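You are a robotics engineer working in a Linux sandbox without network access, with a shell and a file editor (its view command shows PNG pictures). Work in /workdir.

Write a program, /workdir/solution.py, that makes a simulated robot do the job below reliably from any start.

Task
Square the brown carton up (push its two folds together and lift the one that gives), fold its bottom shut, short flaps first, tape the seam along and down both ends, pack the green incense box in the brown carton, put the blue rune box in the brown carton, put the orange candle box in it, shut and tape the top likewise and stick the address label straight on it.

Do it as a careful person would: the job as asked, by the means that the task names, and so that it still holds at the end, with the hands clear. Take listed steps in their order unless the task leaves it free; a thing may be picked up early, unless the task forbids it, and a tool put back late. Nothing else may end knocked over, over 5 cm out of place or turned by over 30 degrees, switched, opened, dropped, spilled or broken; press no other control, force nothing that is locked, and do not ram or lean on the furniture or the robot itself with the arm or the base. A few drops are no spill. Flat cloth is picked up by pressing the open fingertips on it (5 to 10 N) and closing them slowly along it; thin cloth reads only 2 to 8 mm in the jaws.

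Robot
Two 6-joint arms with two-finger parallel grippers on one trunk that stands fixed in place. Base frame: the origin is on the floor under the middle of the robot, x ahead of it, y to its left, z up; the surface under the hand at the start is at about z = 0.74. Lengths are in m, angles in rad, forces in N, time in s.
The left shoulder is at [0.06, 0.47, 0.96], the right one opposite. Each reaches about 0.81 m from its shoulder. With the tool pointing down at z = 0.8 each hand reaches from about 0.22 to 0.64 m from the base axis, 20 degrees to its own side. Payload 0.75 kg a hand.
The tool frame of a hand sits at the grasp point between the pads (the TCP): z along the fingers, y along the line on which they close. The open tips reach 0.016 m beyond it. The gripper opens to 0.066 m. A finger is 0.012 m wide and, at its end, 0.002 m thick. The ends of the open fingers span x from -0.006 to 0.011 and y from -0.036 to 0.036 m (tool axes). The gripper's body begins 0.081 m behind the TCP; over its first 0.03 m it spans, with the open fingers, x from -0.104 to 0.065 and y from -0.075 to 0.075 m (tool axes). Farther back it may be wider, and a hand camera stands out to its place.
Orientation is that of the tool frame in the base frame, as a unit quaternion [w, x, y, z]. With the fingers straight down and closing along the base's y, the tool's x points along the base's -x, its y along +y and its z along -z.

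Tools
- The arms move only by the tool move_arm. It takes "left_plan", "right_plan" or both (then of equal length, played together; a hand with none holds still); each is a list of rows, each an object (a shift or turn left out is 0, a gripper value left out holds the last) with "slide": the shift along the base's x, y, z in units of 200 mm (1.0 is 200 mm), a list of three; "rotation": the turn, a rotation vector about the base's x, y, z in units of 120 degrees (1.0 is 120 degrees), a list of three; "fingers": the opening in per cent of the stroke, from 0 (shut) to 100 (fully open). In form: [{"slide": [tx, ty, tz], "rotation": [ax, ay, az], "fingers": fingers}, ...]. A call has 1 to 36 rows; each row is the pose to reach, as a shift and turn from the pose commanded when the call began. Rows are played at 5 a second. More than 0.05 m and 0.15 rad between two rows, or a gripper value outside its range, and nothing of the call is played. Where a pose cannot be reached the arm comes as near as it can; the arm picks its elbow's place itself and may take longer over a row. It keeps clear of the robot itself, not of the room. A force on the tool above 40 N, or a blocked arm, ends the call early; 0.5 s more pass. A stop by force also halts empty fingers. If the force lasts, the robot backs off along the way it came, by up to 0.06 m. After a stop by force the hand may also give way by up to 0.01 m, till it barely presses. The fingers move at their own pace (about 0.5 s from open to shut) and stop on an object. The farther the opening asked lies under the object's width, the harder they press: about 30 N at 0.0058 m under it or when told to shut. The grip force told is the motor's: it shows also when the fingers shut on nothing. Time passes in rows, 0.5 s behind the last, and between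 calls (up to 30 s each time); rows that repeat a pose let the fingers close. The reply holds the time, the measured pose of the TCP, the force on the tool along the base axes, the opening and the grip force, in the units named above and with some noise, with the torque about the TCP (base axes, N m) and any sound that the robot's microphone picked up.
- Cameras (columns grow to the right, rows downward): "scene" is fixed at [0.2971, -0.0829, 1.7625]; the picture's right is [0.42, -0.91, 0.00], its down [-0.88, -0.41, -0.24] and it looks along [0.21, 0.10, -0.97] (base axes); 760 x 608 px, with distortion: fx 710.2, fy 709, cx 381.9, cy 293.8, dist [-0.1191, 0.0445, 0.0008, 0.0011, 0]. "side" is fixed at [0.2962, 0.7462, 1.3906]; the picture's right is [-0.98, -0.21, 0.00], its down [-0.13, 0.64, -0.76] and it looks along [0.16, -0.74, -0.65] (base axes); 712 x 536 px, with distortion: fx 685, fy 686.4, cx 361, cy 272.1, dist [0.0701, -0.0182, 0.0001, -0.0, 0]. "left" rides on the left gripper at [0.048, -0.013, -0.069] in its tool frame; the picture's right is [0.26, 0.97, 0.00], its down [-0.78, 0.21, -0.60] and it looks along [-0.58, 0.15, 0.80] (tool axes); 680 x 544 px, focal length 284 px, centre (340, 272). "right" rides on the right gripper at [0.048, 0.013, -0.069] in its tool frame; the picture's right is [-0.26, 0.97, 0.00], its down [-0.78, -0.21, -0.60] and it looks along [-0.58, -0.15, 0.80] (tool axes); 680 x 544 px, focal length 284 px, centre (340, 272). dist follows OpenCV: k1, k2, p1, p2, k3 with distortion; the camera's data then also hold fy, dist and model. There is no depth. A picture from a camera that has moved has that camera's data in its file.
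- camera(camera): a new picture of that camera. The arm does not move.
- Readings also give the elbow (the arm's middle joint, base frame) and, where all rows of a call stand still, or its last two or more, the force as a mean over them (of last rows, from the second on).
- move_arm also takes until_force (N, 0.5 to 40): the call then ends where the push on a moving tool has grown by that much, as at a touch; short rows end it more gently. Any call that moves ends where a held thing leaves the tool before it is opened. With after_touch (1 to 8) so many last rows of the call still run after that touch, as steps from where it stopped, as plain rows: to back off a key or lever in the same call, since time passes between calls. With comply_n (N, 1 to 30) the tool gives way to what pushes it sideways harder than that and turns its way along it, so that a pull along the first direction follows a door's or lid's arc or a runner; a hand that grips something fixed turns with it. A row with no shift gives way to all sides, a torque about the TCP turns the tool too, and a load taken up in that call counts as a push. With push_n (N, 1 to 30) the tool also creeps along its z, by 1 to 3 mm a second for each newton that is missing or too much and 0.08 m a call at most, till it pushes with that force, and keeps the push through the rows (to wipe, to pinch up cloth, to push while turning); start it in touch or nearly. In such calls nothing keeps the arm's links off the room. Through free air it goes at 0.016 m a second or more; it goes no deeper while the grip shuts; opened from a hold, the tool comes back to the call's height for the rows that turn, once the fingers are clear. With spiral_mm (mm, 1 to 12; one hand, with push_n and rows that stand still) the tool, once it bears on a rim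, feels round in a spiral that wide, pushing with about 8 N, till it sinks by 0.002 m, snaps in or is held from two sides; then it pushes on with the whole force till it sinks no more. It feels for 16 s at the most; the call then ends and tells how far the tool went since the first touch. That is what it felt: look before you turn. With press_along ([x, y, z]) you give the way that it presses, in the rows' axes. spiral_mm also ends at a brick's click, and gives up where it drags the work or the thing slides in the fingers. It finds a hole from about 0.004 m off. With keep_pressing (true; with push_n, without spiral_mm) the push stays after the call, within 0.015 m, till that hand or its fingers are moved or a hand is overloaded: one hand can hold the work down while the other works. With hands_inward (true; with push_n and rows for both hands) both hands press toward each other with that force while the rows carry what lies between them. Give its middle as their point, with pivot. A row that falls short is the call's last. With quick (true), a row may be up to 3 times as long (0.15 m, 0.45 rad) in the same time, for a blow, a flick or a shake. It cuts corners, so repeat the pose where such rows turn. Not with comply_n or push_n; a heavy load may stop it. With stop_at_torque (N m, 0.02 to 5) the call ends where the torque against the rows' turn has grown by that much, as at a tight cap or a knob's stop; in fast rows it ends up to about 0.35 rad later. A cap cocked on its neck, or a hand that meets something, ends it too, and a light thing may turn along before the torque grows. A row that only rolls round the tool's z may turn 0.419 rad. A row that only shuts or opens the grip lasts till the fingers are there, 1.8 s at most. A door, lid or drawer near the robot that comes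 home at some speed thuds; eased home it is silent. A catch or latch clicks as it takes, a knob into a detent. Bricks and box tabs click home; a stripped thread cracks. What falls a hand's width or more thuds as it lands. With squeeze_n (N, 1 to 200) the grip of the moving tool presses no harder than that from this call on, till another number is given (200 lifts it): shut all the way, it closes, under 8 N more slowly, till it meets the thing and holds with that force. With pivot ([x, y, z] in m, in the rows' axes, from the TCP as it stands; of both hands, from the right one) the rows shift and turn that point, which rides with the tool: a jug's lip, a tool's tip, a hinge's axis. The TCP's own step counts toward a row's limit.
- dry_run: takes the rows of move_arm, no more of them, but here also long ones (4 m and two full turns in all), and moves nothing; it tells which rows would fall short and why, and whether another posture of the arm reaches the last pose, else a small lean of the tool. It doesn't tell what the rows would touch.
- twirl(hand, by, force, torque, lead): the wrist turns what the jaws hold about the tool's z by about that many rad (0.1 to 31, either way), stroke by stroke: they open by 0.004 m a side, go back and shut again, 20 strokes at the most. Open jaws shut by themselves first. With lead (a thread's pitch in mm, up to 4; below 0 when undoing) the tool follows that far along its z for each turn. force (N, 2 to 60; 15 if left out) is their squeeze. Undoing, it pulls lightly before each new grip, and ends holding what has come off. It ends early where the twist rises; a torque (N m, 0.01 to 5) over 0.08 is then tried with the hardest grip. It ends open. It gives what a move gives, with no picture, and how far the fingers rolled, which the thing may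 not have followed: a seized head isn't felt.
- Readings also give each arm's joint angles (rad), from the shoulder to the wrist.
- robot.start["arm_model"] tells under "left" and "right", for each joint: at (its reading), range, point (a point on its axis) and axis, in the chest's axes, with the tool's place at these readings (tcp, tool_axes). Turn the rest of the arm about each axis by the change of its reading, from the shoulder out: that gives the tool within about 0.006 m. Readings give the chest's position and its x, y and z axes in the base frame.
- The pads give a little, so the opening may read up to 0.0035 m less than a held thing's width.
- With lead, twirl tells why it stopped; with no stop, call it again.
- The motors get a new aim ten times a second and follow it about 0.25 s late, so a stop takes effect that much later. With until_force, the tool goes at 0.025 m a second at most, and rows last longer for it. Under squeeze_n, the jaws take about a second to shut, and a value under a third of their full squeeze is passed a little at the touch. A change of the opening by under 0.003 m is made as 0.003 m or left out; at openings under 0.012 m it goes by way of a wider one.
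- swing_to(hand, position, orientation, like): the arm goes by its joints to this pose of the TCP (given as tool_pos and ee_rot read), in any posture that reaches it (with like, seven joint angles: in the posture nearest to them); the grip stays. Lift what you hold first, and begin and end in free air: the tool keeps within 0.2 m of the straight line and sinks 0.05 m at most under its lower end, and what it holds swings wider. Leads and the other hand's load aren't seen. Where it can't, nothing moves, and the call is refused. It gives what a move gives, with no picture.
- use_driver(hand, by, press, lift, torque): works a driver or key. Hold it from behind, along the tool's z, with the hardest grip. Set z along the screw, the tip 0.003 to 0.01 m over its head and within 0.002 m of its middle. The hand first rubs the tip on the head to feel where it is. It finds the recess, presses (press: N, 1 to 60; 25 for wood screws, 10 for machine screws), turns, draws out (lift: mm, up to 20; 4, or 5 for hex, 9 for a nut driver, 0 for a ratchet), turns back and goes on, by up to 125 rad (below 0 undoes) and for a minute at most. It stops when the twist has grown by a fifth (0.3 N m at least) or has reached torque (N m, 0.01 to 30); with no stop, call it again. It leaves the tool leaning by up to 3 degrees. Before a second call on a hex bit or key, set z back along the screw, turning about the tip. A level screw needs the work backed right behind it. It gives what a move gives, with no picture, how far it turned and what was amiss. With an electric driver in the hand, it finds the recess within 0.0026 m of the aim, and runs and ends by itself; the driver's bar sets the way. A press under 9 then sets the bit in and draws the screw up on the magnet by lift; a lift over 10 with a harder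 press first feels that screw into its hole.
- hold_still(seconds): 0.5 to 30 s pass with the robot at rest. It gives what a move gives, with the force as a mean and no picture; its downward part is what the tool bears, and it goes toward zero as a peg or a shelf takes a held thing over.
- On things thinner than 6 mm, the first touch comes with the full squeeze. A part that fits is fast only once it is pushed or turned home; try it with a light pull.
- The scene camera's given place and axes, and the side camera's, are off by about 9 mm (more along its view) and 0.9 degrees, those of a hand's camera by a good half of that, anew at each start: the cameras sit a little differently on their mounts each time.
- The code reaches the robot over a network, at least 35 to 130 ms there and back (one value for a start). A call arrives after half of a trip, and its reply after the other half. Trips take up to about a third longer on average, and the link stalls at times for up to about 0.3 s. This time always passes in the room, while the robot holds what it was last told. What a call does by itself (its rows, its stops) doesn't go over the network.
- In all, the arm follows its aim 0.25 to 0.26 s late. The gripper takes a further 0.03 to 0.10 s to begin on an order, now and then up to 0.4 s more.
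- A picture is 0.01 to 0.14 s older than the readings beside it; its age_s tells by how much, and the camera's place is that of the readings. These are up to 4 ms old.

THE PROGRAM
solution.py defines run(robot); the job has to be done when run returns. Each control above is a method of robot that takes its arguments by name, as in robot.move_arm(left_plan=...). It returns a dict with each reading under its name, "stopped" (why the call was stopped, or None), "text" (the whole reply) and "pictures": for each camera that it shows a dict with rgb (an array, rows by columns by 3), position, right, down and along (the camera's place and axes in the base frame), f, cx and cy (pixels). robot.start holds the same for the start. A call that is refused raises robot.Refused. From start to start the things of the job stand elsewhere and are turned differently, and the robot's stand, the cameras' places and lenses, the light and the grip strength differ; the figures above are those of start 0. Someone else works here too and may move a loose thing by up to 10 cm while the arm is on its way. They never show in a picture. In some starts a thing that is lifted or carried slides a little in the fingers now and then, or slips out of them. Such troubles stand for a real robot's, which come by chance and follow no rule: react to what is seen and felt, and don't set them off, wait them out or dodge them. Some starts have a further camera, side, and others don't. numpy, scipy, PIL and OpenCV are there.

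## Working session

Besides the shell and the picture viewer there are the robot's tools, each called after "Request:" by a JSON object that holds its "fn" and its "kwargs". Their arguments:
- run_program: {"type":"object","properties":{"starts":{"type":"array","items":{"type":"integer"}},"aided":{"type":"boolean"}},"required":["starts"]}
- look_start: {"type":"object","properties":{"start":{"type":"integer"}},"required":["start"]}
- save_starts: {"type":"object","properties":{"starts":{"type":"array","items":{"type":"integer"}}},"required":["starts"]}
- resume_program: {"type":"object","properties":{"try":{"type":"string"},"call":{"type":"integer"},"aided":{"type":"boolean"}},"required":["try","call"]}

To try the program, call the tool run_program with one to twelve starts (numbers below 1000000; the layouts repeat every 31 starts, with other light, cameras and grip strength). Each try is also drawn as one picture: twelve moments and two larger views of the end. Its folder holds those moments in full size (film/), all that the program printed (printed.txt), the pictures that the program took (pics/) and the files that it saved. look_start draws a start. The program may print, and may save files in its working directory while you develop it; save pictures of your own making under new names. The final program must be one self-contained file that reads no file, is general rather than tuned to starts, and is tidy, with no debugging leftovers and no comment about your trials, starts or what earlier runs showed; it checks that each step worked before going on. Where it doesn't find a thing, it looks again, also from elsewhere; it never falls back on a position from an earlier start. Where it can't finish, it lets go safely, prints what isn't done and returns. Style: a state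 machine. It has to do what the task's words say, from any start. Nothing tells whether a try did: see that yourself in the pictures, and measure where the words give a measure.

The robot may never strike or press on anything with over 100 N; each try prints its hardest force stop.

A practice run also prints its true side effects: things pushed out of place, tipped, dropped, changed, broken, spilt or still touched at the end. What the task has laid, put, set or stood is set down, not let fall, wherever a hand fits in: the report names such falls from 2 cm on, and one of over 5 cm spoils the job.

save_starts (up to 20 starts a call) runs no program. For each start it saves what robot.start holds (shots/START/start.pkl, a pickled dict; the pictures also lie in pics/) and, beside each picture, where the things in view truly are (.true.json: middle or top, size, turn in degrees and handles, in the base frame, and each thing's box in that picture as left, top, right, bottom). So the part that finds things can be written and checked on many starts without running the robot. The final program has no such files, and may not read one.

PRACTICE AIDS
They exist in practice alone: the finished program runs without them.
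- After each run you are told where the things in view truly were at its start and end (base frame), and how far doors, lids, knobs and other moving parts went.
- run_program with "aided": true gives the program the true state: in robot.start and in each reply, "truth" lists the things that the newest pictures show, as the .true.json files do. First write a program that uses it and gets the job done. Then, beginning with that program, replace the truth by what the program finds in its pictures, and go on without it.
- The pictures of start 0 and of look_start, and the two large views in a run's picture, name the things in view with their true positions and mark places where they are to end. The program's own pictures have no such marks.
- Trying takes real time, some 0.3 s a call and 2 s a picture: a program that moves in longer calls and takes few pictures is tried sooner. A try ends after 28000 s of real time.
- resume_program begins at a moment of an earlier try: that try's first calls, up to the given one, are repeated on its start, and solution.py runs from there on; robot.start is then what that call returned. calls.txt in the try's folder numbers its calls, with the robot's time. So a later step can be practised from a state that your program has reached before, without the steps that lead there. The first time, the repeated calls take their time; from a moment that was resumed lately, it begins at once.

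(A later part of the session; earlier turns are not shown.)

```bash
cd /workdir && ls && wc -l p/*.py && cp -r p old/p_108 && cat mk.sh res.sh br.sh fl.sh && cat v/sf.py v/x.py
```

```text
__pycache__
an1.py
an10.py
an11.py
an12.py
an2.py
an3.py
an4.py
an5.py
an6.py
an7.py
an8.py
an9.py
br.sh
ck.py
core.py
crop.py
e1.py
ed.py
ex
fl.sh
last.sh
lib.py
mk.sh
mosaic.py
off.py
old
p
par.sh
pics
rd.py
res.sh
runs
sent.py
shots
show.sh
sl.sh
sm.sh
solution.py
src
start0
t1.py
t10.py
t11.py
t12.py
t13.py
t14.py
t15.py
t16.py
t17.py
t18.py
t19.py
t2.py
t20.py
t21.py
t22.py
t23.py
t24.py
t25.py
t26.py
t27.py
t28.py
t29.py
t3.py
t30.py
t31.py
t32.py
t33.py
t4.py
t40.py
t41.py
t42.py
t43.py
t44.py
t45.py
t46.py
t47.py
t48.py
t5.py
t50.py
t51.py
t52.py
t6.py
t7.py
t8.py
t8b.py
t9.py
v
   240 p/a_math.py
   247 p/b_things.py
   293 p/c_sight.py
   253 p/d_motion.py
   138 p/e_plan.py
   314 p/f_cell.py
   442 p/g_carton.py
   352 p/h_tape.py
   265 p/i_pack.py
   220 p/j_job.py
   116 p/z_dbg.py
  2880 total
#!/bin/bash
cat p/[a-y]_*.py p/z_dbg.py "$@" > solution.py; python3 -m py_compile solution.py
#!/bin/bash
# res.sh RUN CALL [python lines]: build a solution that goes on from a checkpoint
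f=$(ls runs/$1*/ck_$(printf %04d $2)_*.pkl | head -1); echo $f
python3 -c "
import sys,zlib,base64; print('RESUME =',repr(base64.b64encode(zlib.compress(open('$f','rb').read())).decode()))" > v/res.py
shift; shift; for l in "$@"; do if [ -f "$l" ]; then cat "$l"; else echo "$l"; fi; done >> v/res.py
./mk.sh v/res.py
#!/bin/bash
# br.sh n: one-line flow per run, plus troubles
for d in $(ls -d runs/*/ | sort | tail -${1:-1}); do echo "== $d"
awk '/^[0-9]+ [A-Z_]+/{s=$2; gsub(/_/,"",s); s=substr(s,1,5); if($2=="INSPECT_TAPE")s="it:"$3","$4; if($2=="TAPE"){s="TAPE:"; for(i=3;i<=NF&&$i!="M";i++) if($i=="OK"||$i=="FLAWED")s=s $i}; if($2=="INSPECT_LABEL")s="il:"$3" "$5" "$6; if($3=="TROUBLE")s=s"!"$1; printf "%s ", s} END{print ""}' $d/log.txt | sed -E 's/#{4,}/##/g'
grep -E "TROUBLE|STOP|Error|refused|reach|heard" $d/log.txt | sed -E 's/ M \([^|]*\| T d[^ ]* dh[^ ]* tilt0//; s/ 90 90 90 90 90 \/.*//; s/ \/ [-0-9 ]*$//' | cut -c1-${W:-200} | head -${H:-8}; grep -v "^Trouble" $d/printed.txt | tail -2 | cut -c1-200; done
for d in runs/$1*; do grep -E "^[0-9]+ (STAND|TRUE_UP|BEND|SHORT_FLAPS|LONG_FLAPS|CREASE)" $d/log.txt | head -${2:-6} | awk -v d=$(basename $d) '{s=$0; sub(/.*tilt[0-9]+ /,"",s); sub(/ \/.*/,"",s); printf "%s%s[%s] ", (NR==1?d" ":""), substr($2,1,2), s} END{if(NR)print ""}' | cut -c1-260; done
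import sys as _sys
_fo = Body.follow
def _dfo(j, paths, pace=0.025, *a, **k):
    f = _sys._getframe(1)
    if f.f_code.co_name != 'sweep': return _fo(j, paths, pace, *a, **k)
    U = j.carton.top.inv(); n = len(paths[j.left])
    for i in range(n):
        _fo(j, {arm: s[i:i + 1] for arm, s in paths.items()}, pace); P, th, fl = true_carton(0); r = REC[-1][2]; Q = U @ P
        log('  ', i, *[mm(U @ a.pose @ TIP) + mm(U @ a.aim @ TIP) + '%.0f' % r[a.hand + '_wrist_force'][2] for a in j.arms], 'c', mm(Q.p), '%.0f' % deg(Q.yaw), 'sk%.0f' % th, *['%.0f' % v for v in fl['bottom']], '/', *['%.0f' % v for v in fl['top'][2:]])
Body.follow = _dfo
OPT['stop']=lambda j,s: s is not State.CREASE or j.visits[s]>0
OPT['stop']=lambda j,s: j.visits[State.RECOVER]>4 or j.visits[s]>{State.TURN:8,State.PICK:7,State.STOW:5,State.TAPE:7,State.INSPECT_TAPE:8}.get(s,4)
```

```bash
cd /workdir && cat p/g_carton.py
```

```text
# ------------------------------------------------------------------ handling the carton

DRIFTS = (0.06, 0.1)            # the carton may be slid this far to the right while it is squared
SHEARED = 120                   # from this angle between them the walls spring back to square
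LONG_FLAP = {"left": "far", "right": "near"}        # which hand works on which
FLAT_MIDDLE = Pose(-X * WIDTH / 2)


def squaring(arm, ground, slide, level=0.0, begun=0.0):
    """One hand's steps to square the flat carton, in stages. The left holds its fold down, the right lifts the other.

    The walls are taken well past square, as they spring back. The level is that of the table for this hand.
    """
    table = ground.moved(Z * (TABLE + level))

    def at(skew, force=0.0, ease_off=0.0):
        swing, rock = rad(min(skew, 88)), rad(max(skew - 88, 0))
        drift = -X * (slide * (1 - math.cos(swing)) + ease_off)
        right = vec(-LENGTH / 2 - WIDTH * math.cos(swing), 0, WIDTH * math.sin(swing))
        left = vec(LENGTH * (math.cos(rock) - 0.5), 0, LENGTH * math.sin(rock))
        push = unit(left - right) * force * (skew > begun - 8)
        if arm.side < 0:
            lean = np.interp(skew, (100, 135), (18, 30))
            return touch(table, right + drift + Z * (0.0028 + ease_off * 0.3), aim(0, lean), FORE_CORNER, push)
        lean, down = np.interp(skew, (35, 88), (16, 46)), np.interp(skew, (10, 40, 80, 85), (3, 1.5, 1.5, 0))
        return touch(table, left + drift + Z * 0.0125 * math.sin(rad(lean)), aim(180, lean), FORE_CORNER,
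                     -push * (1, 1, min(1, rock * 10)) - Z * down)

    def closing(*skews):
        return [at(skew, np.interp(skew, (2, 3, 6, 7.5, 24, 35, 50, 80, 130, 135), (8, 9, 13.5, 15, 15, 8, 4, 2, 2, 5)))
                for skew in np.r_[skews]]

    out, first, last = ground.R @ X * arm.side, at(2), at(88, 0, 0.012)
    easing = [at(skew, np.interp(skew, (88, 105, 133, 135), (0, 0.5, 0.5, 3)), np.interp(skew, (88, 105), (0.012, 0)))
              for skew in np.r_[135:88:-2]]
    return {"beside": [first.moved(out * 0.01 + Z * 0.035), first.moved(out * 0.009)], "touch": [first],
            "press": closing(2, 3), "break": closing(slice(4, 7), slice(7.5, 25, 1.5), slice(26, 37, 2)),
            "swing": closing(slice(38, 135, 2), 135, 135) + easing,
            "leave": [last, last.moved(out * 0.02 + Z * 0.015), last.moved(out * 0.035 + Z * 0.07)]}


def hinge(name, angle):
    """A flap's frame on the carton's top: x along its crease, y out of its outer face, z to its free edge."""
    turn, half = {"near": (0, WIDTH), "left": (-90, LENGTH), "far": (180, WIDTH), "right": (90, LENGTH)}[name]
    return Pose(R=Rz(rad(turn))) @ Pose((0, (half + BOARD) / 2, HINGE[name] - HEIGHT / 2), Rx(rad(angle)))


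def on_flap(top, name, angle, axes, force=0.0, along=0.0, up=0.058, face=1, at=TIP):
    """The step that presses a fingertip on the outer face (1) or the inner one (-1) of a flap at that angle."""
    flap = hinge(name, angle)
    return touch(top, flap @ vec(along, face * BOARD / 2, up), axes, at, -flap.R[:, 1] * face * force)


def inward(arm):
    """The heading, on the carton, from an arm's side to its middle."""
    return 90 + 90 * arm.side


class CartonWork(Cell):
    """Squaring the carton, turning it about and folding its flaps."""

    def __init__(self, robot):
        super().__init__(robot)
        self.fold_bias = 0.0            # how much higher than usual the right hand takes its fold

    @property
    def footing(self):
        """The pose on the floor under the carton's middle."""
        return flat_pose(*self.carton.middle.p[:2], self.carton.ground.yaw)

    def merit_at(self, ground, plan, *arguments):
        """How well a plan would go with the carton at that place."""
        kept = self.carton.ground
        self.carton.put(ground)
        worth = merit(plan, *arguments)
        self.carton.put(kept)
        return worth

    def station(self, aside=0.0):
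        """Where the carton stands for folding and packing."""
        return flat_pose(max(0.42, self.edge + 0.09), aside, rad(90))

    def depth(self):
        """How far ahead the middle of the lying carton should be."""
        return min(0.465, self.leaflet.ground.p[0] - 0.145) if self.leaflet in self.things else 0.465

    def tilted(self, footing, angle, lift=0.0):
        """The carton's middle when it is rolled about its length by an angle, its lowest edge so far over the table."""
        height = HALF_WIDTH * abs(math.sin(angle)) + self.carton.foot * math.cos(angle)
        return footing @ Pose(Z * (TABLE + height + lift), Rx(angle))

    def rolling(self, start, end, angles, lift):
        """Frames of the carton's middle as it is lifted a little, taken to another footing and angle and set down."""
        middle = [self.tilted(start.toward(end, t), np.interp(t, (0, 1), angles), lift) for t in np.linspace(0, 1, 9)]
        return [self.tilted(start, angles[0])] + middle + [self.tilted(end, angles[1])]

    # -------------------------------------------------------------- flat

    def flat_room(self, grounds):
        """How far the flat carton's outline stays from everything else at these places."""
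        rim = Solid(FLAT_MIDDLE.moved(Z * (TABLE + 0.005)), (LENGTH + WIDTH + BOARD, 2 * ON_FLAPS, 0))
        return self.room_for(rim, grounds, self.carton)

    def squaring_ways(self, drift):
        def make(arm):
            stages = squaring(arm, self.carton.ground, drift)
            return [step for steps in stages.values() for step in steps[:-1:8] + steps[-1:]]

        return self.plan_both(make, [()], moving=[self.carton])

    def squaring_merit(self, ground, drift):
        """How well the carton can be squared from there, and then stood up."""
        squared = ground @ Pose(X * (WIDTH / 2 * math.cos(rad(self.carton.skew)) - drift - 0.015))
        worth = min((self.flat_room([ground]) + 0.008) / 0.015, (ground.p[0] - self.edge) / 0.06)
        for place, *plan in ((ground, self.squaring_ways, drift), (squared, self.standing_ways)):
            worth = min(worth, self.merit_at(place, *plan)) if worth > 0 else worth
        return worth

    def berth(self):
        """A better place to square the carton than where it lies, if there is one and it is needed; else None."""
        def place(ahead, aside, turn):
            return flat_pose(self.depth() + ahead, aside, rad(90 + turn))

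        ground = self.carton.ground
        here = max(self.squaring_merit(ground, drift) for drift in DRIFTS) if abs(wrap(ground.yaw - rad(90))) < rad(13) else -1
        if here > 0.6:
            return None
        options = around((0, -0.02, 0.02, -0.04), np.r_[-0.025:0.1:0.012], (0, 8, -8), DRIFTS)
        best, worth = best_of(options, lambda *option: self.squaring_merit(place(*option[:3]), option[3]),
                              strays((0, 0.05, 0, DRIFTS[0]), (4, 1.5, 0.015, 1)))
        shift, turn = ground.gap(place(*best[:3]))
        return None if here > (0 if shift < 0.015 and turn < rad(3) else max(0, worth - 0.3)) else place(*best[:3])

    def line_up(self, end):
        """Slide the flat carton to another place under two fingertips."""
        carton = self.carton
        start, finish = carton.ground @ FLAT_MIDDLE, end @ FLAT_MIDDLE

        def slide(ahead, aside):
            return [start.toward(finish, t).moved(vec(ahead, aside, 0) * math.sin(math.pi * t)) for t in np.linspace(0, 1, 9)]

        middles = slide(*max(around((0, -0.025, 0.025, -0.05), (0, -0.025, 0.025)), key=lambda bulge: min(
            self.flat_room([middle @ FLAT_MIDDLE.inv() for middle in slide(*bulge)[2:]]), 0.008) - 0.05 * norm(bulge)))

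        def make(arm, heading, lean):
            points = [middle @ vec(arm.side * 0.09, 0, TABLE + 0.012) for middle in middles]
            steps = [touch(Pose(), point, aim(heading * arm.side, lean), REAR_CORNER,
                           -Z * 7 + (point - before) / max(norm(point - before), 0.002) * 2.5)
                     for before, point in zip(points[:1] + points, points + points[-1:])]
            return [steps[0].moved(Z * 0.03), steps[0].moved(0)] + steps + [steps[-1].moved(0), steps[-1].moved(Z * 0.03)]

        ways = self.plan_both(make, around((-60, -80, -40), (20, 30, 10)), touching=[carton])
        self.approach(ways, 0)
        self.confirm(carton)
        self.follow({arm: way.steps[1:] for arm, way in ways.items()}, 0.008)
        carton.put(end)
        self.watch()

    def square(self):
        """Push the folds together. Taken too low the right one does not give, taken too high the finger slips over it."""
        carton, left, right = self.carton, self.left, self.right
        drift = max(DRIFTS, key=partial(self.squaring_merit, carton.ground))
        self.approach(self.squaring_ways(drift), 0)
        self.confirm(carton)
        beside = {arm: squaring(arm, carton.ground, drift)["beside"][-1] for arm in self.arms}
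        levels = self.feel(beside, TABLE, REAR_CORNER)
        levels[right] += self.fold_bias
        stages = {arm: squaring(arm, carton.ground, drift, levels[arm], carton.skew) for arm in self.arms}

        def stage(name, pace):
            """Tells how much farther apart than meant the fingertips then are."""
            self.follow({arm: stages[arm][name] for arm in self.arms}, pace)
            return norm(left.pose @ FORE_CORNER - right.pose @ FORE_CORNER) - norm(left.aim @ FORE_CORNER - right.aim @ FORE_CORNER)

        self.follow({arm: stages[arm]["beside"][1:] for arm in self.arms})
        self.settle(right, within=0.0006)
        stage("touch", 0.003)
        gap = stage("press", 0.01)
        if gap > -0.012:
            gap = stage("break", 0.01)
        if abs(gap) > 0.012:
            self.fold_bias += math.copysign(0.0013, gap)
            if gap > 0:
                self.follow({arm: [Step(step.pose, step.force * 0.6, step.at).moved(0) for step in stages[arm]["break"][::-4]]
                             for arm in self.arms}, 0.01)
            self.follow({arm: stages[arm]["beside"][:1] for arm in self.arms}, 0.01)
            raise Trouble("the carton has stayed flat")
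        carton.put(carton.ground @ Pose(-X * (drift + 0.005)))
        stage("swing", 0.01)
        stage("leave", 0.01)
        self.watch(skew=(80, 30))

    # -------------------------------------------------------------- turning

    def standing_ways(self):
        """Ways to carry the carton to its station by the short flaps. One that stands already is sheared there till it is true."""
        carton = self.carton
        frames = self.rolling(self.footing, self.station(), (-math.pi / 2 * carton.lying, 0), 0.01)
        skews = np.interp(range(len(frames)), (1, 9), (90 if carton.lying else carton.skew, 90))
        places = list(zip(frames, skews))
        if not carton.lying:
            places[-1:-1] = [(frames[-2] @ Pose(R=Rz(rad(90 - skew))), skew) for skew in (100, 110, SHEARED, SHEARED, 105, 90)]

        def make(arm, lean, across, roll):
            end, splay = Pose(X * arm.side * LENGTH / 2), np.interp(range(len(places)), (1, 5), (carton.flap(arm.hand), -22))
            grip = Pose(R=Rz(rad(90 * arm.side))) @ Pose((0, across, 0.055), aim(90, lean, roll))
            steps = [Step(frame @ end @ Pose(Z * HEIGHT / 2, Rz(rad(skew - 90))) @ end.inv() @ hinge(arm.hand, angle) @ grip, Z * 0.4)
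                     for (frame, skew), angle in zip(places, splay)]
            return [steps[0].backed(0.046)] + steps + [steps[-1].backed(0.045)]

        leans = (25, 15, 32, 38, 45) if carton.lying else (0, 15, -15)
        return self.plan_both(make, around(leans, (-0.015, 0, 0.015, 0.03), (180, 172, 188)),
                              strays((leans[0], -0.015 * carton.lying, 180), (0.004, 1, 0.008)), moving=[carton], opening=0.04)

    def stand(self):
        """Take the carton by the short flaps of its open end and stand it with that end up."""
        carton = self.carton
        paths = self.come_to(carton, self.standing_ways(), 0.04)
        self.follow({arm: steps[1:2] for arm, steps in paths.items()}, 0.015)
        self.grip(self.arms, 0)
        if min(arm.width for arm in self.arms) < 0.001:
            raise Trouble("a hand has missed its flap")
        carton.stand()
        carton.put(self.station())
        carton.expect(skew=(90, 0))
        self.follow({arm: steps[2:-2] for arm, steps in paths.items()}, 0.012)
        self.settle(*self.arms)
        self.follow({arm: steps[-2:-1] for arm, steps in paths.items()}, 0.003)
        self.grip(self.arms, STROKE)
        self.follow({arm: steps[-1:] for arm, steps in paths.items()})
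        self.watch(skew=(90, 0) if carton.bottom_shut else (85, 6), left=(-5, 12), right=(-5, 12), near=(0, 4), far=(0, 4))

    def swept_room(self, footings):
        """How far the foot of the standing carton stays from everything else at these places."""
        return self.room_for(Solid(Z * (TABLE + 0.005), (2 * HALF_LENGTH, 2 * HALF_WIDTH, 0)), footings, self.carton)

    def turning_ways(self, end):
        """Ways to slide the standing carton to a footing with two opposite corners caught between the open fingers."""
        def footings():
            return [self.footing.toward(end, t) for t in np.linspace(0, 1, 7)]

        def make(arm, swivel, lean):
            corner, heading = vec(HALF_LENGTH, -HALF_WIDTH, 0) * arm.side, inward(arm) - 45
            point = corner + Rz(rad(heading - swivel)) @ X * STROKE / 2 + Z * (TABLE + self.carton.foot + 0.02)
            steps = [touch(footing, point, aim(heading + swivel, lean), FORE_CORNER, -unit(corner) * 2.5)
                     for footing in footings()]
            return ([steps[0].backed(0.04), steps[0].backed(0.004)] + steps
                    + [steps[-1], steps[-1].backed(0.004), steps[-1].backed(0.04)])

        if self.swept_room(footings()[2:]) < min(0.004, self.swept_room([self.footing])):
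            raise Trouble("there is no room to turn the carton")
        return self.plan_both(make, around((0, 12, -12, 22, -22), (45, 35, 55, 27)), strays((0, 45), (0.003, 0.002)),
                              moving=[self.carton], opening=STROKE)

    def handle(self, paths):
        """Close in on the carton with both open hands and move it."""
        self.follow({arm: steps[1:3] for arm, steps in paths.items()}, 0.006)
        self.follow({arm: steps[3:] for arm, steps in paths.items()}, 0.008)

    def turn(self, end):
        paths = self.come_to(self.carton, self.turning_ways(end), STROKE)
        self.carton.put(end)
        self.handle(paths)
        self.watch()

    def place_for(self, plan, options, place, cost):
        """None if the plan goes well where the carton stands, else the best place to turn it to first."""
        def value(*option):
            worth = self.merit_at(place(*option), plan)
            return min(worth, merit(self.turning_ways, place(*option)) + 0.3) if worth > 0 else worth

        here = merit(plan)
        if here > 0.6:
            return None
        best, worth = best_of(options, value, cost)
        return None if here > max(0, worth - 0.3) else place(*best)

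    def tipping_ways(self, end):
        """Ways to lay the carton down, clamped by its end walls between the open fingertips, which stand nearly square to them."""
        def make(arm, azimuth, slant):
            axes = Rx(-rad(azimuth)) @ aim(inward(arm), 90 - slant)
            point = vec(arm.side * HALF_LENGTH, 0.03, min(0.01, 0.038 - 0.0345 * math.sin(rad(azimuth))))
            frames = self.rolling(self.footing, end, (0, math.pi / 2), 0.012)
            steps = [touch(frame, point, axes, FORE_CORNER, -X * arm.side * 7) for frame in frames]
            first, last = frames[0].R @ X * arm.side, frames[-1].R @ X * arm.side
            return [steps[0].moved(first * 0.016), steps[0].moved(0)] + steps + [steps[-1].moved(0), steps[-1].moved(last * 0.016)]

        return self.plan_both(make, around((50, 65, 35, 80, 20), (12, 15, 8)), strays((50, 12), (0.002, 0.005)),
                              moving=[self.carton], opening=STROKE)

    def tipping_end(self):
        """The best place to lay the carton down from where it stands."""
        def place(ahead, aside):
            return flat_pose(self.depth() + ahead, aside, rad(90))

        best, _ = best_of(around((0, -0.02), (0, -0.025, 0.025, -0.05, 0.05, -0.075)),
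                              lambda *option: merit(self.tipping_ways, place(*option)), strays(0, (8, 2)))
        return place(*best)

    def tipping_place(self):
        def plan():
            if abs(wrap(self.carton.ground.yaw - rad(90))) > rad(15):
                raise Trouble("the carton is turned the wrong way for tipping")
            return self.tipping_ways(self.tipping_end())

        return self.place_for(plan, around((0, -0.03, 0.03, -0.06)), self.station, strays(0, [2]))

    def tip_over(self):
        """Lay the carton down with its taped end away from the robot."""
        carton, end = self.carton, self.tipping_end()
        paths = self.come_to(carton, self.tipping_ways(end), STROKE)
        carton.bottom_shut, carton.taped = True, False
        carton.lay()
        carton.put(end)
        carton.expect(**{name: (0, 0) for name in carton.FLAPS})
        self.handle(paths)
        self.watch(**{name: (0, 6) for name in carton.FLAPS})

    # -------------------------------------------------------------- flaps

    def sweep(self, make, options, cost, opening=0.0):
        """Work on the flaps with the fingertips of both hands."""
        ways = self.plan_both(make, options, cost, moving=[self.carton], opening=opening)
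        self.follow({arm: steps[1:] for arm, steps in self.come_to(self.carton, ways, opening).items()}, 0.01)

    def spread(self, names):
        """Bend two flaps, one for each hand, so far outwards that they stay out of the way."""
        carton = self.carton

        def make(arm, turn, lean):
            name = names[self.arms.index(arm)]
            start, axes = carton.flap(name), aim(inward(arm) + turn * arm.side, lean)
            steps = [on_flap(carton.top, name, angle, axes, np.interp(start - angle, (-4, 6, 62), (0, 1.5, 3.5)), face=-1)
                     for angle in np.linspace(start + 22, -90, 10)]
            steps += [on_flap(carton.top, name, angle, axes, face=-1) for angle in (-75, -55, -35)]
            return [steps[0].moved(Z * 0.04)] + steps + [steps[-1].moved(Z * 0.05)]

        leans = (40, 30, 50) if "near" in names else (5, 15, 0)
        self.sweep(make, around((0, 20, -20, 40), leans), strays((0, leans[0]), (0.002, 0.004)))
        self.watch(**{name: (-43, 15) for name in names})

    def pushing_in(self, flattest, course, back, arm, turn):
        """Steps that push an arm's short flap through a course of angles and shifts along the crease, then back off."""
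        def at(angle, along=0.0, force=0.0):
            axes = aim(inward(arm) + turn * arm.side, np.interp(angle, (0, 45, 90, 120), (flattest, 45, 45, 39)))
            corner = FORE_CORNER + (REAR_CORNER - FORE_CORNER) * np.interp(angle, (30, 60), (0, 1))
            return on_flap(self.carton.top, arm.hand, angle, axes, force, along, 0.057, at=corner)

        start = self.carton.flap(arm.hand)
        places = [(angle, 0.0) for angle in np.linspace(start - 18, course[0][0], 11)] + course[1:]
        return ([at(angle, along, np.interp(angle - start, (0, 10, 45), (0, 2.5, 5))) for angle, along in places]
                + [at(angle) for angle in back] + [at(back[-1]).moved(Z * 0.04)])

    def bend_short_flaps(self):
        """A carton without a bottom shears at a touch, so its short flaps are started squarely, with the fingers apart."""
        self.sweep(partial(self.pushing_in, 90, [(70, 0)], (60, 45, 30)), around((0, -4, 4)), strays(0, [0.025]), 0.045)
        self.watch(skew=(self.carton.skew, 4), left=(38, 20), right=(38, 20))

    def fold_short_flaps(self):
        """Press both short flaps in, well past level, as they spring back.

        While the carton can shear, they may catch on its walls; a wiggle lets them drop between these.
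        """
        carton = self.carton
        wiggle = [] if carton.bottom_shut else [(97, 0.011), (97, -0.011), (100, 0)]
        self.sweep(partial(self.pushing_in, 45, [(97, 0)] + wiggle + [(110, 0), (124, 0)], (120, 100, 80, 60)),
                   around((0, 15, -15, 30)), strays(0, [0.004]))
        self.watch(skew=(carton.skew, 0 if carton.bottom_shut else 2), left=(61, 20), right=(61, 20))

    def fold_long_flaps(self):
        """Bend the near flap over the short ones while the left hand holds these down, then the far one.

        Each is pinched by its end, as a push from the side would move the carton.
        """
        carton, left, right = self.carton, self.left, self.right
        leans = {}

        def pinch(arm, angle, down=0.0, lean=None):
            flap = carton.top @ hinge(LONG_FLAP[arm.hand], angle)
            pose = flap @ Pose((-0.085, 0, 0.05), aim(0, lean or leans[arm]))
            return Step(pose, -Z * down, pose.inv() @ flap @ (-X * 0.06))

        def pinching(arm, other=None):
            def make(lean):
                steps = [pinch(arm, angle, 0, lean) for angle in (carton.flap(LONG_FLAP[arm.hand]), 0, 35, 65, 38)]
                return [steps[0].backed(0.055)] + steps + [steps[-1].backed(0.06)]

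            way = self.plan(arm, make, around((60, 50, 70, 40)), strays(60, [0.004]), moving=[carton], opening=0.04, other=other)
            leans[arm] = way.option[0]
            return way

        def take(arm, to):
            begun = carton.flap(LONG_FLAP[arm.hand])
            self.follow({arm: [pinch(arm, begun)]}, 0.015)
            self.grip([arm], 0)
            if arm.width < 0.001:
                raise Trouble(f"the {arm.hand} hand has missed its flap")
            self.follow({arm: [pinch(arm, angle, 4) for angle in ramp(begun, to, 6)]})

        def holding(turn, tilt):
            def at(x, y, z, lean, force=0.0):
                step = touch(carton.top, vec(x, y, z), Rx(-rad(tilt)) @ aim(180 + turn, lean, 90), TIP + Y * 0.0345)
                return Step(step.pose, -Z * force)

            inside = min(-0.055, (hinge("right", carton.flap("right")) @ (Z * (FLAP - 0.009)))[0])
            return [at(inside, -0.008, 0.085, 28), at(inside, -0.008, 0.03, 25), at(-0.053, -0.008, -0.01, 22, 2),
                    at(-0.051, -0.016, 0.03, 22), at(-0.03, -0.022, 0.07, 24), at(0.02, -0.03, 0.13, 30)]

        hold = self.plan(left, holding, around((0, 6, 12), (0, 4, 8)), strays(0, (0.005, 0.006)), moving=[carton], opening=STROKE)
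        self.approach({right: pinching(right)}, 0.04)
        holds = self.come_to(carton, {left: hold}, STROKE)[left]
        take(right, min(carton.flap("near"), 0) * 0.2)
        self.follow({left: holds[1:2]})
        self.settle(left)
        self.follow({left: holds[2:3]}, 0.007)
        self.follow({right: [pinch(right, angle, 5) for angle in ramp(0, 50, 6)]})
        self.follow({left: holds[3:]}, 0.012)
        self.follow({right: [pinch(right, angle, 5) for angle in (55, 60, 65)]})
        carton.expect(skew=(90, 0), near=(65, 0), left=(87, 0), right=(87, 0))

        self.approach({left: pinching(left, right.balls())}, 0.04)
        take(left, 65)
        self.follow({arm: [pinch(arm, angle, 2) for angle in (55, 45, 38)] for arm in self.arms})
        self.grip(self.arms, 0.02)
        self.follow({arm: [pinch(arm, 38).backed(0.07)] for arm in self.arms})
        self.watch(near=(33, 25), far=(33, 25))

    def crease_long_flaps(self):
        """Press both long flaps well past level, so that they stay nearly shut."""
        carton = self.carton

        def make(arm, turn, lean):
            def at(angle, force=0.0):
                return on_flap(carton.top, LONG_FLAP[arm.hand], angle, aim(inward(arm) + turn, lean), force, -0.023)

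            steps = [at(angle, np.interp(angle, (28, 38, 75), (0, 1, 4))) for angle in np.linspace(10, 108, 11)]
            return steps + [at(angle) for angle in (100, 75, 50, 28)]

        self.sweep(make, around((-15, -5, -25, 8, -40), (50, 40, 60)), strays((-15, 50), (0.003, 0.004)))
        self.watch(near=(45, 25), far=(45, 25))
```

```bash
cd /workdir && cat p/f_cell.py p/j_job.py
```

```text
# ------------------------------------------------------------------ the workplace

REST = vec(1.1, -0.45, 2.2, 0, 1.1, 0)
STUDIES = ((-10, 30, 0), (-20, 0, 0), (-50, 0, 0), (-50, 10, 90), (-50, 30, 0), (-50, 10, -90), (-80, 35, 0), (-90, 0, 0))
SURE = 0.6              # from this agreement on a thing counts as seen


def around(*axes):
    """All combinations of these values; the first of each axis is the one liked best."""
    return list(itertools.product(*axes))


def strays(best, weights):
    """A cost for options that grows with their distance from the best one."""
    return lambda *option: float(np.abs(np.subtract(option, best)) @ weights)


class Cell(Body):
    """The robot among its things: it finds them, keeps track of them and moves between them."""

    def __init__(self, robot):
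        super().__init__(robot)
        self.carton, self.gun, self.feeder, self.leaflet = Carton(), make_gun(), make_feeder(), make_leaflet()
        self.boxes, self.label = [Box(name) for name in BOXES], make_label()
        self.trays = [make_tray("order board", 0.19, 0.26), make_tray("tape gun board", 0.27, 0.34)]
        self.things = []                # those that stand at a known place
        self.edge = 0.2                 # of the table, towards the robot

    # -------------------------------------------------------------- getting about

    @property
    def table(self):
        return Solid((self.edge + 0.5, 0, TABLE - 0.05), (1, 3, 0.1))

    def surroundings(self, *but):
        """What must not be touched, but for the table."""
        room = [Solid((-0.12, 0, 0.73), (0.6, 1.6, 0.2)), Solid((self.edge + 0.7, 0, 1.2), (0.2, 3, 1)),
                Solid((0.5, -0.86, 1.2), (2, 0.2, 1))]
        return room + solids_of([thing for thing in self.things if thing not in but])

    def obstacles(self, *but):
        return [self.table] + self.surroundings(*but)

    def room_for(self, solid, places, *but):
        """How far the edges of a solid, taken to each of these places, stay from the surroundings."""
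        points = np.vstack([place @ solid.pose @ solid.edges(0.02)[0] for place in places])
        return min(other.distance(points).min() for other in self.surroundings(*but))

    def travel(self, arm, posture, opening=None, detours=([],)):
        postures = route(arm, posture, self.obstacles(), self.other(arm).balls(), opening, detours)
        self.pass_through(arm, postures, opening)

    def rest(self, *arms):
        for arm in arms or self.arms:
            if not arm.thing and np.abs(arm.goal - REST).max() > 0.01:
                self.travel(arm, REST)

    def room(self, arm, opening=0.0, touching=(), moving=(), other=None):
        """The clearance of postures, where fingertips may meet the table and some things, and others move along."""
        solids, touchable = self.surroundings(*touching, *moving), [self.table] + solids_of(touching)
        return lambda postures: clearance(arm.balls(postures, opening), solids, touchable, other)

    def plan(self, arm, make, options, cost=None, least=0.002, enough=0.015, bends=(1, -1), **around_it):
        way = best_way(arm, make, options, self.room(arm, **around_it), cost, least, enough, bends)
        if way is None:
            raise NoWay(f"the {arm.hand} arm has no way to do this")
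        return way

    def plan_both(self, make, options, cost=None, **around_it):
        """Ways for the two arms that run together; make takes the arm first."""
        found, other = {}, None
        for arm in self.arms:
            found[arm] = self.plan(arm, partial(make, arm), options, cost, other=other, **around_it)
            other = arm.balls(found[arm].postures, around_it.get("opening", 0.0))
        return found

    def approach(self, ways, opening):
        """Take arms to the starts of their ways."""
        for arm, way in ways.items():
            self.travel(arm, way.postures[0], opening)
        self.settle(*ways)

    def come_to(self, thing, ways, opening):
        """Approach a thing, make sure that it is still there and give each arm's steps for where exactly it is."""
        self.approach(ways, opening)
        self.confirm(thing, *(() if thing is self.carton else ways))
        return {arm: way.anew() for arm, way in ways.items()}

    def withdraw(self, arm):
        """Draw the fingers back from whatever they are at, as far as the arm can follow."""
        here, solids = Step(arm.aim), self.obstacles()
        for back, up in ((0.05, 0.04), (0.06, 0), (0.03, 0.02), (0, 0.05)):
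            end = here.backed(back).moved(Z * up)
            postures = arm.ik([step.pose for step in filled([here, end], [6])], np.sign(arm.goal[4]))
            room = clearance(arm.balls(postures), solids, (), self.other(arm).balls())
            if ease(np.vstack([arm.goal, postures])) > -0.1 and room[-1] >= min(room[0], 0.01):
                return self.follow({arm: [end]}, 0.01)

    # -------------------------------------------------------------- looking

    def glance(self, arm, target, distance, heading, lean, roll=0):
        """A picture from a hand's camera with the target just over the fingers, taken from about these angles."""
        ahead = arm.camera.mount @ (Rx(rad(20)) @ Z * distance)

        def pose(turn, tilt, farther):
            axes = aim((heading + turn) * arm.side, lean + tilt, roll * arm.side)
            return [Step(Pose(target - axes @ ahead, axes)).backed(farther)]

        solids, other = self.obstacles(), self.other(arm).balls()
        way = best_way(arm, pose, around((0, -15, 15, -30, 30), (0, 10, -10, 20, 35), (0, 0.05)),
                       lambda postures: clearance(arm.balls(postures, STROKE), solids, (), other),
                       strays((0, 0, 0), (0.004, 0.006, 2)), least=0.02, enough=0.03)
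        if way is None or arm.thing:
            return []
        self.travel(arm, way.postures[0], STROKE)
        return [self.picture(arm.camera)]

    def visit(self, arm, point, distance=0.26):
        """A picture of a place from the side of the arm's shoulder."""
        towards = point - arm.shoulder
        return self.glance(arm, point, distance, deg(math.atan2(towards[1], towards[0])) * arm.side, 10)

    def arm_for(self, thing):
        return self.left if thing.centre[1] > 0 else self.right

    def track(self, thing, views, spread=ROUGHLY, reaches=(12, 6, 3, 2)):
        """Correct a thing's pose from where it is thought to be; tells how well the pictures then agree."""
        thing.put(thing.ground, spread)
        fit([thing], views, self.things, reaches)
        return agreement(thing, views, self.things)

    def search(self, thing, views, near, reach, yaws=None, refine=None):
        """Look for a thing by its colours within reach of a point; tells how well the best find agrees."""
        yaws = ramp(0, thing.symmetry, rad(8)) if yaws is None else yaws
        finds = []
        beneath = [] if thing is self.carton else self.trays + [self.carton] * (thing in self.boxes)
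        others = [other for other in self.things if other not in beneath]
        for score, ground in candidates(thing, views[0], near, reach, yaws, solids_of(others, thing), self.edge):
            thing.put(ground)
            share = (refine or self.track)(thing, views)
            finds.append((share + score, share * (score > 0.1), thing.ground, [g.value.copy() for g in thing.guesses()[1:]]))
        _, share, ground, values = max(finds, key=lambda find: find[0])
        thing.put(ground)
        for guess, value in zip(thing.guesses()[1:], values):
            guess.value = value
        return share

    def find(self, thing, view, near=(0.5, 0), reach=0.7, yaws=None):
        """Find a thing in the scene camera's view, else from the hands, and count it among the known ones."""
        found = self.search(thing, [view], near, reach, yaws) > SURE
        for x, y in around((0.5, 0.35, 0.65), (0.4, -0.45, 0.05, -0.65)):
            if not found and max(abs(x - near[0]), abs(y - near[1])) < reach + 0.2:
                views = self.visit(self.left if y > 0 else self.right, vec(x, y, TABLE), 0.36)
                found = bool(views) and self.search(thing, views, (x, y), 0.2, yaws) > SURE
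        if not found:
            raise Trouble(f"the {thing.name} is not to be seen")
        if thing not in self.things:
            self.things.append(thing)

    def seat(self, thing):
        """Let a thing that has got to a new place rest on the table, unless a board may be under it."""
        foot = vec(*thing.centre[:2], TABLE)
        if thing is not self.feeder and all(tray in self.things and tray.solids()[0].distance(foot) > 0.001
                                            for tray in self.trays):
            thing.put(flat_pose(*thing.ground.p[:2], thing.ground.yaw, TABLE - TRAY))

    def spot(self, thing):
        """Make sure where a thing is, from the scene camera and from a hand; gives the views."""
        def is_there(view):
            return thing in self.things and agreement(thing, [view], self.things, reach=5) > SURE

        view = self.picture(self.scene)
        if not is_there(view):
            self.rest()
            view = self.picture(self.scene)
        if not is_there(view):
            self.find(thing, view)
            self.seat(thing)
        views = self.visit(self.arm_for(thing), thing.centre) or [view]
        if self.track(thing, views, CLOSELY, (8, 4, 2)) < SURE:
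            raise Trouble(f"the {thing.name} is not where it was")
        return views

    def confirm(self, thing, *arms):
        """A last look before touching a thing: follow it by millimetres, but give up if it has been moved.

        It is taken from these arms' hands, else from the scene camera and both hands.
        """
        before, cameras = thing.ground, [arm.camera for arm in arms or self.arms] + ([] if arms else [self.scene])
        share = self.track(thing, [self.picture(camera) for camera in cameras], CLOSELY, (8, 4, 2))
        if share < SURE * 0.7 or norm(thing.centre - before @ thing.ground.inv() @ thing.centre) > 0.012:
            thing.put(before)
            raise Trouble(f"the {thing.name} is not where it was")

    def orient_flat_carton(self, view):
        """Lying flat it has the same outline either way round; the slots between its flaps tell which it is."""
        carton, depths = self.carton, []
        grounds = [carton.ground, carton.ground @ flat_pose(-WIDTH, 0, math.pi)]
        across = np.array([[(LENGTH / 2 - WIDTH + x, y, TABLE + 0.011) for y in np.r_[-0.115:-0.06:8j, 0.06:0.115:8j]]
                           for x in np.r_[-0.012:0.012:25j]])
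        for ground in grounds:
            light = View.sample(view.light, view.project(ground @ across)).mean(1)
            depths.append(light.min() / np.median(light))
        carton.put(grounds[int(np.argmin(depths))])

    def survey(self):
        """Find everything, and learn from many views of it how the arms and cameras are off."""
        self.things = []
        view = self.picture(self.scene)
        self.edge = table_edge(view)
        if self.search(self.leaflet, [view], (self.edge + 0.47, 0), 0.15, np.radians(np.r_[-36:37:6])) > SURE / 2:
            self.things.append(self.leaflet)
        for thing in self.boxes + [self.feeder, self.gun]:
            self.find(thing, view)
        for tray, thing in zip(self.trays, (self.feeder, self.gun)):
            if self.search(tray, [view], thing.centre, 0.13) > SURE / 2:
                self.things.append(tray)
        self.find(self.carton, view, (0.45, 0), 0.25)
        self.orient_flat_carton(view)

        marks, tours = [self.carton, self.feeder] + self.boxes, []
        for arm in self.arms:
            tour = [v for angles in STUDIES for v in self.glance(arm, self.carton.centre + Y * arm.side * 0.05, 0.29, *angles)]
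            tour += [v for thing in marks[1:] + [self.gun] if self.arm_for(thing) is arm for v in self.visit(arm, thing.centre)]
            tours.append(tour)
            self.rest(arm)
        later = self.picture(self.scene)
        for thing in marks + [self.gun]:
            if agreement(thing, [later], self.things) < agreement(thing, [view], self.things) - 0.25:
                raise Trouble(f"the {thing.name} has been moved")
        self.calibrate([view], tours, marks)

    def calibrate(self, views, tours, marks):
        for tour in tours:
            for count, reaches in ((1, (45, 30, 18, 10, 6)), (2, (15, 8)), (4, (15, 8, 5)), (len(tour), (12, 6))):
                fit(marks, views + tour[:count], self.things, reaches, calibrate=True)
            views = views + tour
        fit([thing for thing in self.things if thing not in marks], views, self.things, (30, 15, 6))
        fit(self.things, views, self.things, (8, 4, 2.5, 2), calibrate=True)
        self.edge = table_edge(views[0])
        if min(np.median([agreement(self.carton, [view], self.things) for view in tour]) for tour in tours) < SURE:
            for guess in {guess for view in views for guess in view.guesses()}:
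                guess.value[:] = 0
            raise Trouble("the hands' pictures do not fit together")

    # -------------------------------------------------------------- the carton

    def scan(self, views, index, values, parts):
        """Set one of the carton's angles to the value at which the edges of these parts show best."""
        form = self.carton.form

        def score(value):
            form.value[index] = value
            return showing(self.carton, views, self.things, parts) - 4 * abs(value - form.expected[index]) / form.spread[index]

        form.value[index] = max(values, key=score)

    def read_carton(self, carton, views):
        """Fit the carton's pose and those of its angles that are in doubt."""
        form = carton.form
        form.value = form.expected.copy()
        self.track(carton, views, ROUGHLY, (24, 14, 8))
        for index in np.flatnonzero(form.spread > 5):
            values = np.arange(-96, 131, 4.0) if index else np.arange(2, 111, 4.0)
            values = values[np.abs(values - form.expected[index]) <= 3 * form.spread[index]]
            self.scan(views, index, values, [3 + index] if index else None)
        return self.track(carton, views, ROUGHLY, (8, 5, 3, 2))

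    def look_round(self):
        """Pictures of the carton from above and from both sides."""
        views = [view for arm in self.arms for view in self.glance(arm, self.carton.middle.p + Z * 0.03, 0.38, -75, 38)]
        return [self.picture(self.scene)] + views

    def locate(self, views, **angles):
        """Find the carton in pictures, of its angles these being in doubt; tells how well the pictures then agree."""
        carton = self.carton
        carton.expect(**angles)
        expected, ground = carton.guise, carton.ground
        share = self.read_carton(carton, views)
        if share < 0.72:
            kept = carton.ground, carton.form.value.copy()
            carton.form.value = carton.form.expected.copy()
            carton.put(ground)
            yaws = ground.yaw + np.radians(np.r_[-80:81:8])
            found = self.search(carton, views, carton.centre, 0.16, yaws, self.read_carton)
            if found < share:
                carton.put(kept[0])
                carton.form.value = kept[1]
            share = max(share, found)
        if share < SURE:
            carton.guise, carton.form.value = expected, carton.form.expected.copy()
        carton.expect()
        return share

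    def watch(self, **angles):
        """Look at the carton after working on it."""
        views = self.look_round()
        if self.locate(views, **angles) < SURE:
            raise Trouble("the carton is not as expected")
        return views

    def reread(self, guises):
        """Look at the carton when it may be in any of these guises, or near to one."""
        carton, views, finds = self.carton, self.look_round(), []
        for guise in guises:
            carton.guise = guise
            finds.append((self.locate(views, **carton.doubts()), carton.guise))
        share, carton.guise = max(finds, key=lambda find: find[0])
        if share < SURE:
            raise Trouble("the carton is not to be made out")
        if carton.skew < 10:
            self.orient_flat_carton(views[0])


# ------------------------------------------------------------------ the job

class State(Enum):
    SURVEY = "find the things"
    LINE_UP = "line the flat carton up"
    SQUARE = "square the carton"
    STAND = "stand the carton up"
    TRUE_UP = "shear the carton till it is true"
    TURN = "turn the carton"
    BEND = "bend the short flaps"
    SHORT_FLAPS = "fold the short flaps"
    LONG_FLAPS = "fold the long flaps"
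    CREASE = "press the long flaps in"
    TAKE_GUN = "take the tape gun"
    TAPE = "tape the seam"
    PUT_GUN = "put the tape gun back"
    INSPECT_TAPE = "inspect the tape"
    TIP_OVER = "tip the carton over"
    SPREAD = "spread the top flaps"
    PICK = "pick a box up"
    STOW = "put a box into the carton"
    PEEL = "take the label"
    STICK = "stick the label on"
    INSPECT_LABEL = "inspect the label"
    RECOVER = "let go and look again"
    DONE = "done"


class Job(PackWork):
    """The state machine. Each state acts and looks at the outcome; what is seen decides on the next state."""

    PATIENCE = 10       # visits to any one state

    def __init__(self, robot):
        super().__init__(robot)
        self.surveyed = self.tape_laid = self.labelled = False
        self.goal = None                # the place that the carton is to be taken to
        self.guises = []                # the carton before and after the step that went wrong
        self.dropped = []               # boxes that have slipped from the fingers
        self.strips = []                # whether each of those on the seam in work has sounded right
        self.tries = 0                  # that are left with the present grip on the tape gun
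        self.visits = Counter()

    # -------------------------------------------------------------- transitions

    @property
    def holder(self):
        return next((arm for arm in self.arms if arm.thing), None)

    @property
    def unpacked(self):
        return [box for box in self.boxes if box not in self.carton.contents]

    def unspread(self):
        """Two opposite flaps that are still in the way of packing, if any."""
        pairs = (("far", "near"), ("left", "right"))
        return next((names for names in pairs if max(map(self.carton.flap, names)) > -25), None)

    def off_station(self):
        """The station if the carton stands too far from it; else None."""
        shift, turn = self.footing.gap(self.station())
        return None if shift < 0.03 and turn < rad(9) else self.station()

    def by_way_of(self, place, state):
        """That state, unless the carton has to be taken to a place first."""
        self.goal = place
        return state if place is None else State.LINE_UP if self.carton.lying else State.TURN

    def due(self):
        """The state that comes next, by what is known of the things."""
        carton, held = self.carton, self.holder and self.holder.thing
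        if not self.surveyed:
            return State.SURVEY
        folded = min(carton.flap("near"), carton.flap("far"))
        if self.tape_laid:
            return State.INSPECT_TAPE
        if held is self.gun:
            return State.TAPE if self.tries and not carton.taped and folded >= CREASED else State.PUT_GUN
        if held:
            return State.STICK if held is self.label else State.STOW
        if self.gun_home:
            return State.TAKE_GUN
        if carton.lying and carton.skew < 65:
            return self.by_way_of(self.berth() if carton.skew < 20 else None, State.SQUARE)
        if carton.lying:
            return State.STAND
        if carton.skew < 87 - 4 * self.visits[State.TRUE_UP] and carton.flap("left") < BENT:
            return State.TRUE_UP
        if carton.bottom_shut and self.unpacked:
            return self.by_way_of(self.off_station(), State.SPREAD if self.unspread() else State.PICK)
        if not carton.taped:
            tucked = min(carton.flap("left"), carton.flap("right"))
            if tucked < max(45, 58 - 4 * self.visits[State.SHORT_FLAPS]):
                loose = tucked < BENT and not carton.bottom_shut
                return self.by_way_of(self.off_station(), State.BEND if loose else State.SHORT_FLAPS)
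            if folded < CREASED:
                return self.by_way_of(self.off_station(), State.LONG_FLAPS if folded < BENT else State.CREASE)
            return self.by_way_of(self.taping_place(), State.TAKE_GUN)
        if not carton.bottom_shut:
            return self.by_way_of(self.tipping_place(), State.TIP_OVER)
        if self.label_laid:
            return State.INSPECT_LABEL
        return State.DONE if self.labelled else self.by_way_of(self.labelling_place(), State.PEEL)

    # -------------------------------------------------------------- actions

    def do(self, state):
        actions = {
            State.SURVEY: self.begin,
            State.LINE_UP: lambda: self.line_up(self.goal),
            State.SQUARE: self.square,
            State.STAND: self.stand,
            State.TRUE_UP: self.stand,
            State.TURN: lambda: self.turn(self.goal),
            State.BEND: self.bend_short_flaps,
            State.SHORT_FLAPS: self.fold_short_flaps,
            State.LONG_FLAPS: self.fold_long_flaps,
            State.CREASE: self.crease_long_flaps,
            State.TAKE_GUN: self.arm_with_gun,
            State.TAPE: self.seal,
            State.PUT_GUN: self.put_gun_back,
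            State.INSPECT_TAPE: self.inspect_tape,
            State.TIP_OVER: self.tip_over,
            State.SPREAD: lambda: self.spread(self.unspread()),
            State.PICK: lambda: self.pick(self.unpacked[0]),
            State.STOW: lambda: self.stow(self.holder),
            State.PEEL: self.peel,
            State.STICK: self.stick,
            State.INSPECT_LABEL: self.inspect_label,
            State.RECOVER: self.recover,
        }
        actions[state]()

    def begin(self):
        for arm in self.arms:
            self.resume(arm)
        self.rest()
        self.survey()
        self.surveyed = True

    def arm_with_gun(self):
        self.tries = 3
        self.take_gun()

    def seal(self):
        """Lay a strip; every other one with less push on the carton, lest the flaps that it stands on give way.

        With the seam out of reach, the gun is to go back for a fresh start.
        """
        self.tries -= 1
        try:
            self.strips.append(self.tape(13 if len(self.strips) % 2 else 22))
        except NoWay:
            self.tries = 0
            raise
        self.tape_laid = True

    def inspect_tape(self):
        """One sound strip will do. Flawed ones mend each other, so less is asked the more there are."""
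        covered, down_the_end = self.look_at_tape()
        count, self.tape_laid = len(self.strips), False
        if covered and (down_the_end or count > 4) and (self.strips[-1] or count > 2):
            self.carton.taped, self.strips = True, []

    def inspect_label(self):
        self.labelled, self.label_laid = self.label_is_on(), False

    def recover(self):
        """Let go of what is not being carried, draw back, and look what has become of things."""
        for arm in self.arms:
            if arm.thing and arm.thing is not self.label and arm.width < 0.005:
                self.dropped += [arm.thing] * (arm.thing in self.boxes)
                arm.carry(None)
            if not arm.thing and (arm.width > 0.001 or self.label_laid):
                self.grip([arm], min(STROKE, arm.width + 0.02))
            self.withdraw(arm)
            self.resume(arm)
        if self.surveyed:
            self.reread(self.guises)
        while self.dropped:
            self.retrieve(self.dropped[0])
            self.dropped.pop(0)

    def wind_up(self):
        """Put back what is still held, take the hands clear and say what is not done."""
        carton = self.carton
        for action in (self.put_gun_back if self.right.thing is self.gun else
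                       lambda: self.holder and self.put_down(self.holder), self.rest):
            try:
                action()
            except Trouble as trouble:
                print(f"Trouble as I wound up: {trouble}")
        done = {"square the carton": carton.skew > 65, "shut and tape its bottom": carton.bottom_shut or carton.taped,
                **{f"pack the {box.name}": box in carton.contents for box in self.boxes},
                "shut and tape its top": carton.bottom_shut and carton.taped, "stick the label on": self.labelled,
                "put the tape gun back": not self.gun_home}
        undone = [step for step, is_done in done.items() if not is_done]
        print("Not done: " + "; ".join(undone) if undone else "The job is done.")

    def run(self):
        state = self.due()
        while state is not State.DONE and self.visits[state] < self.PATIENCE:
            self.visits[state] += 1
            before = self.carton.guise
            try:
                self.do(state)
                before = self.carton.guise
                state = self.due()
            except (Trouble, ValueError) as trouble:
                print(f"Trouble as I tried to {state.value}: {trouble}")
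                if state is not State.RECOVER:
                    self.guises = [self.carton.guise, before]
                state = State.RECOVER
        self.wind_up()


def run(robot):
    Job(robot).run()
```

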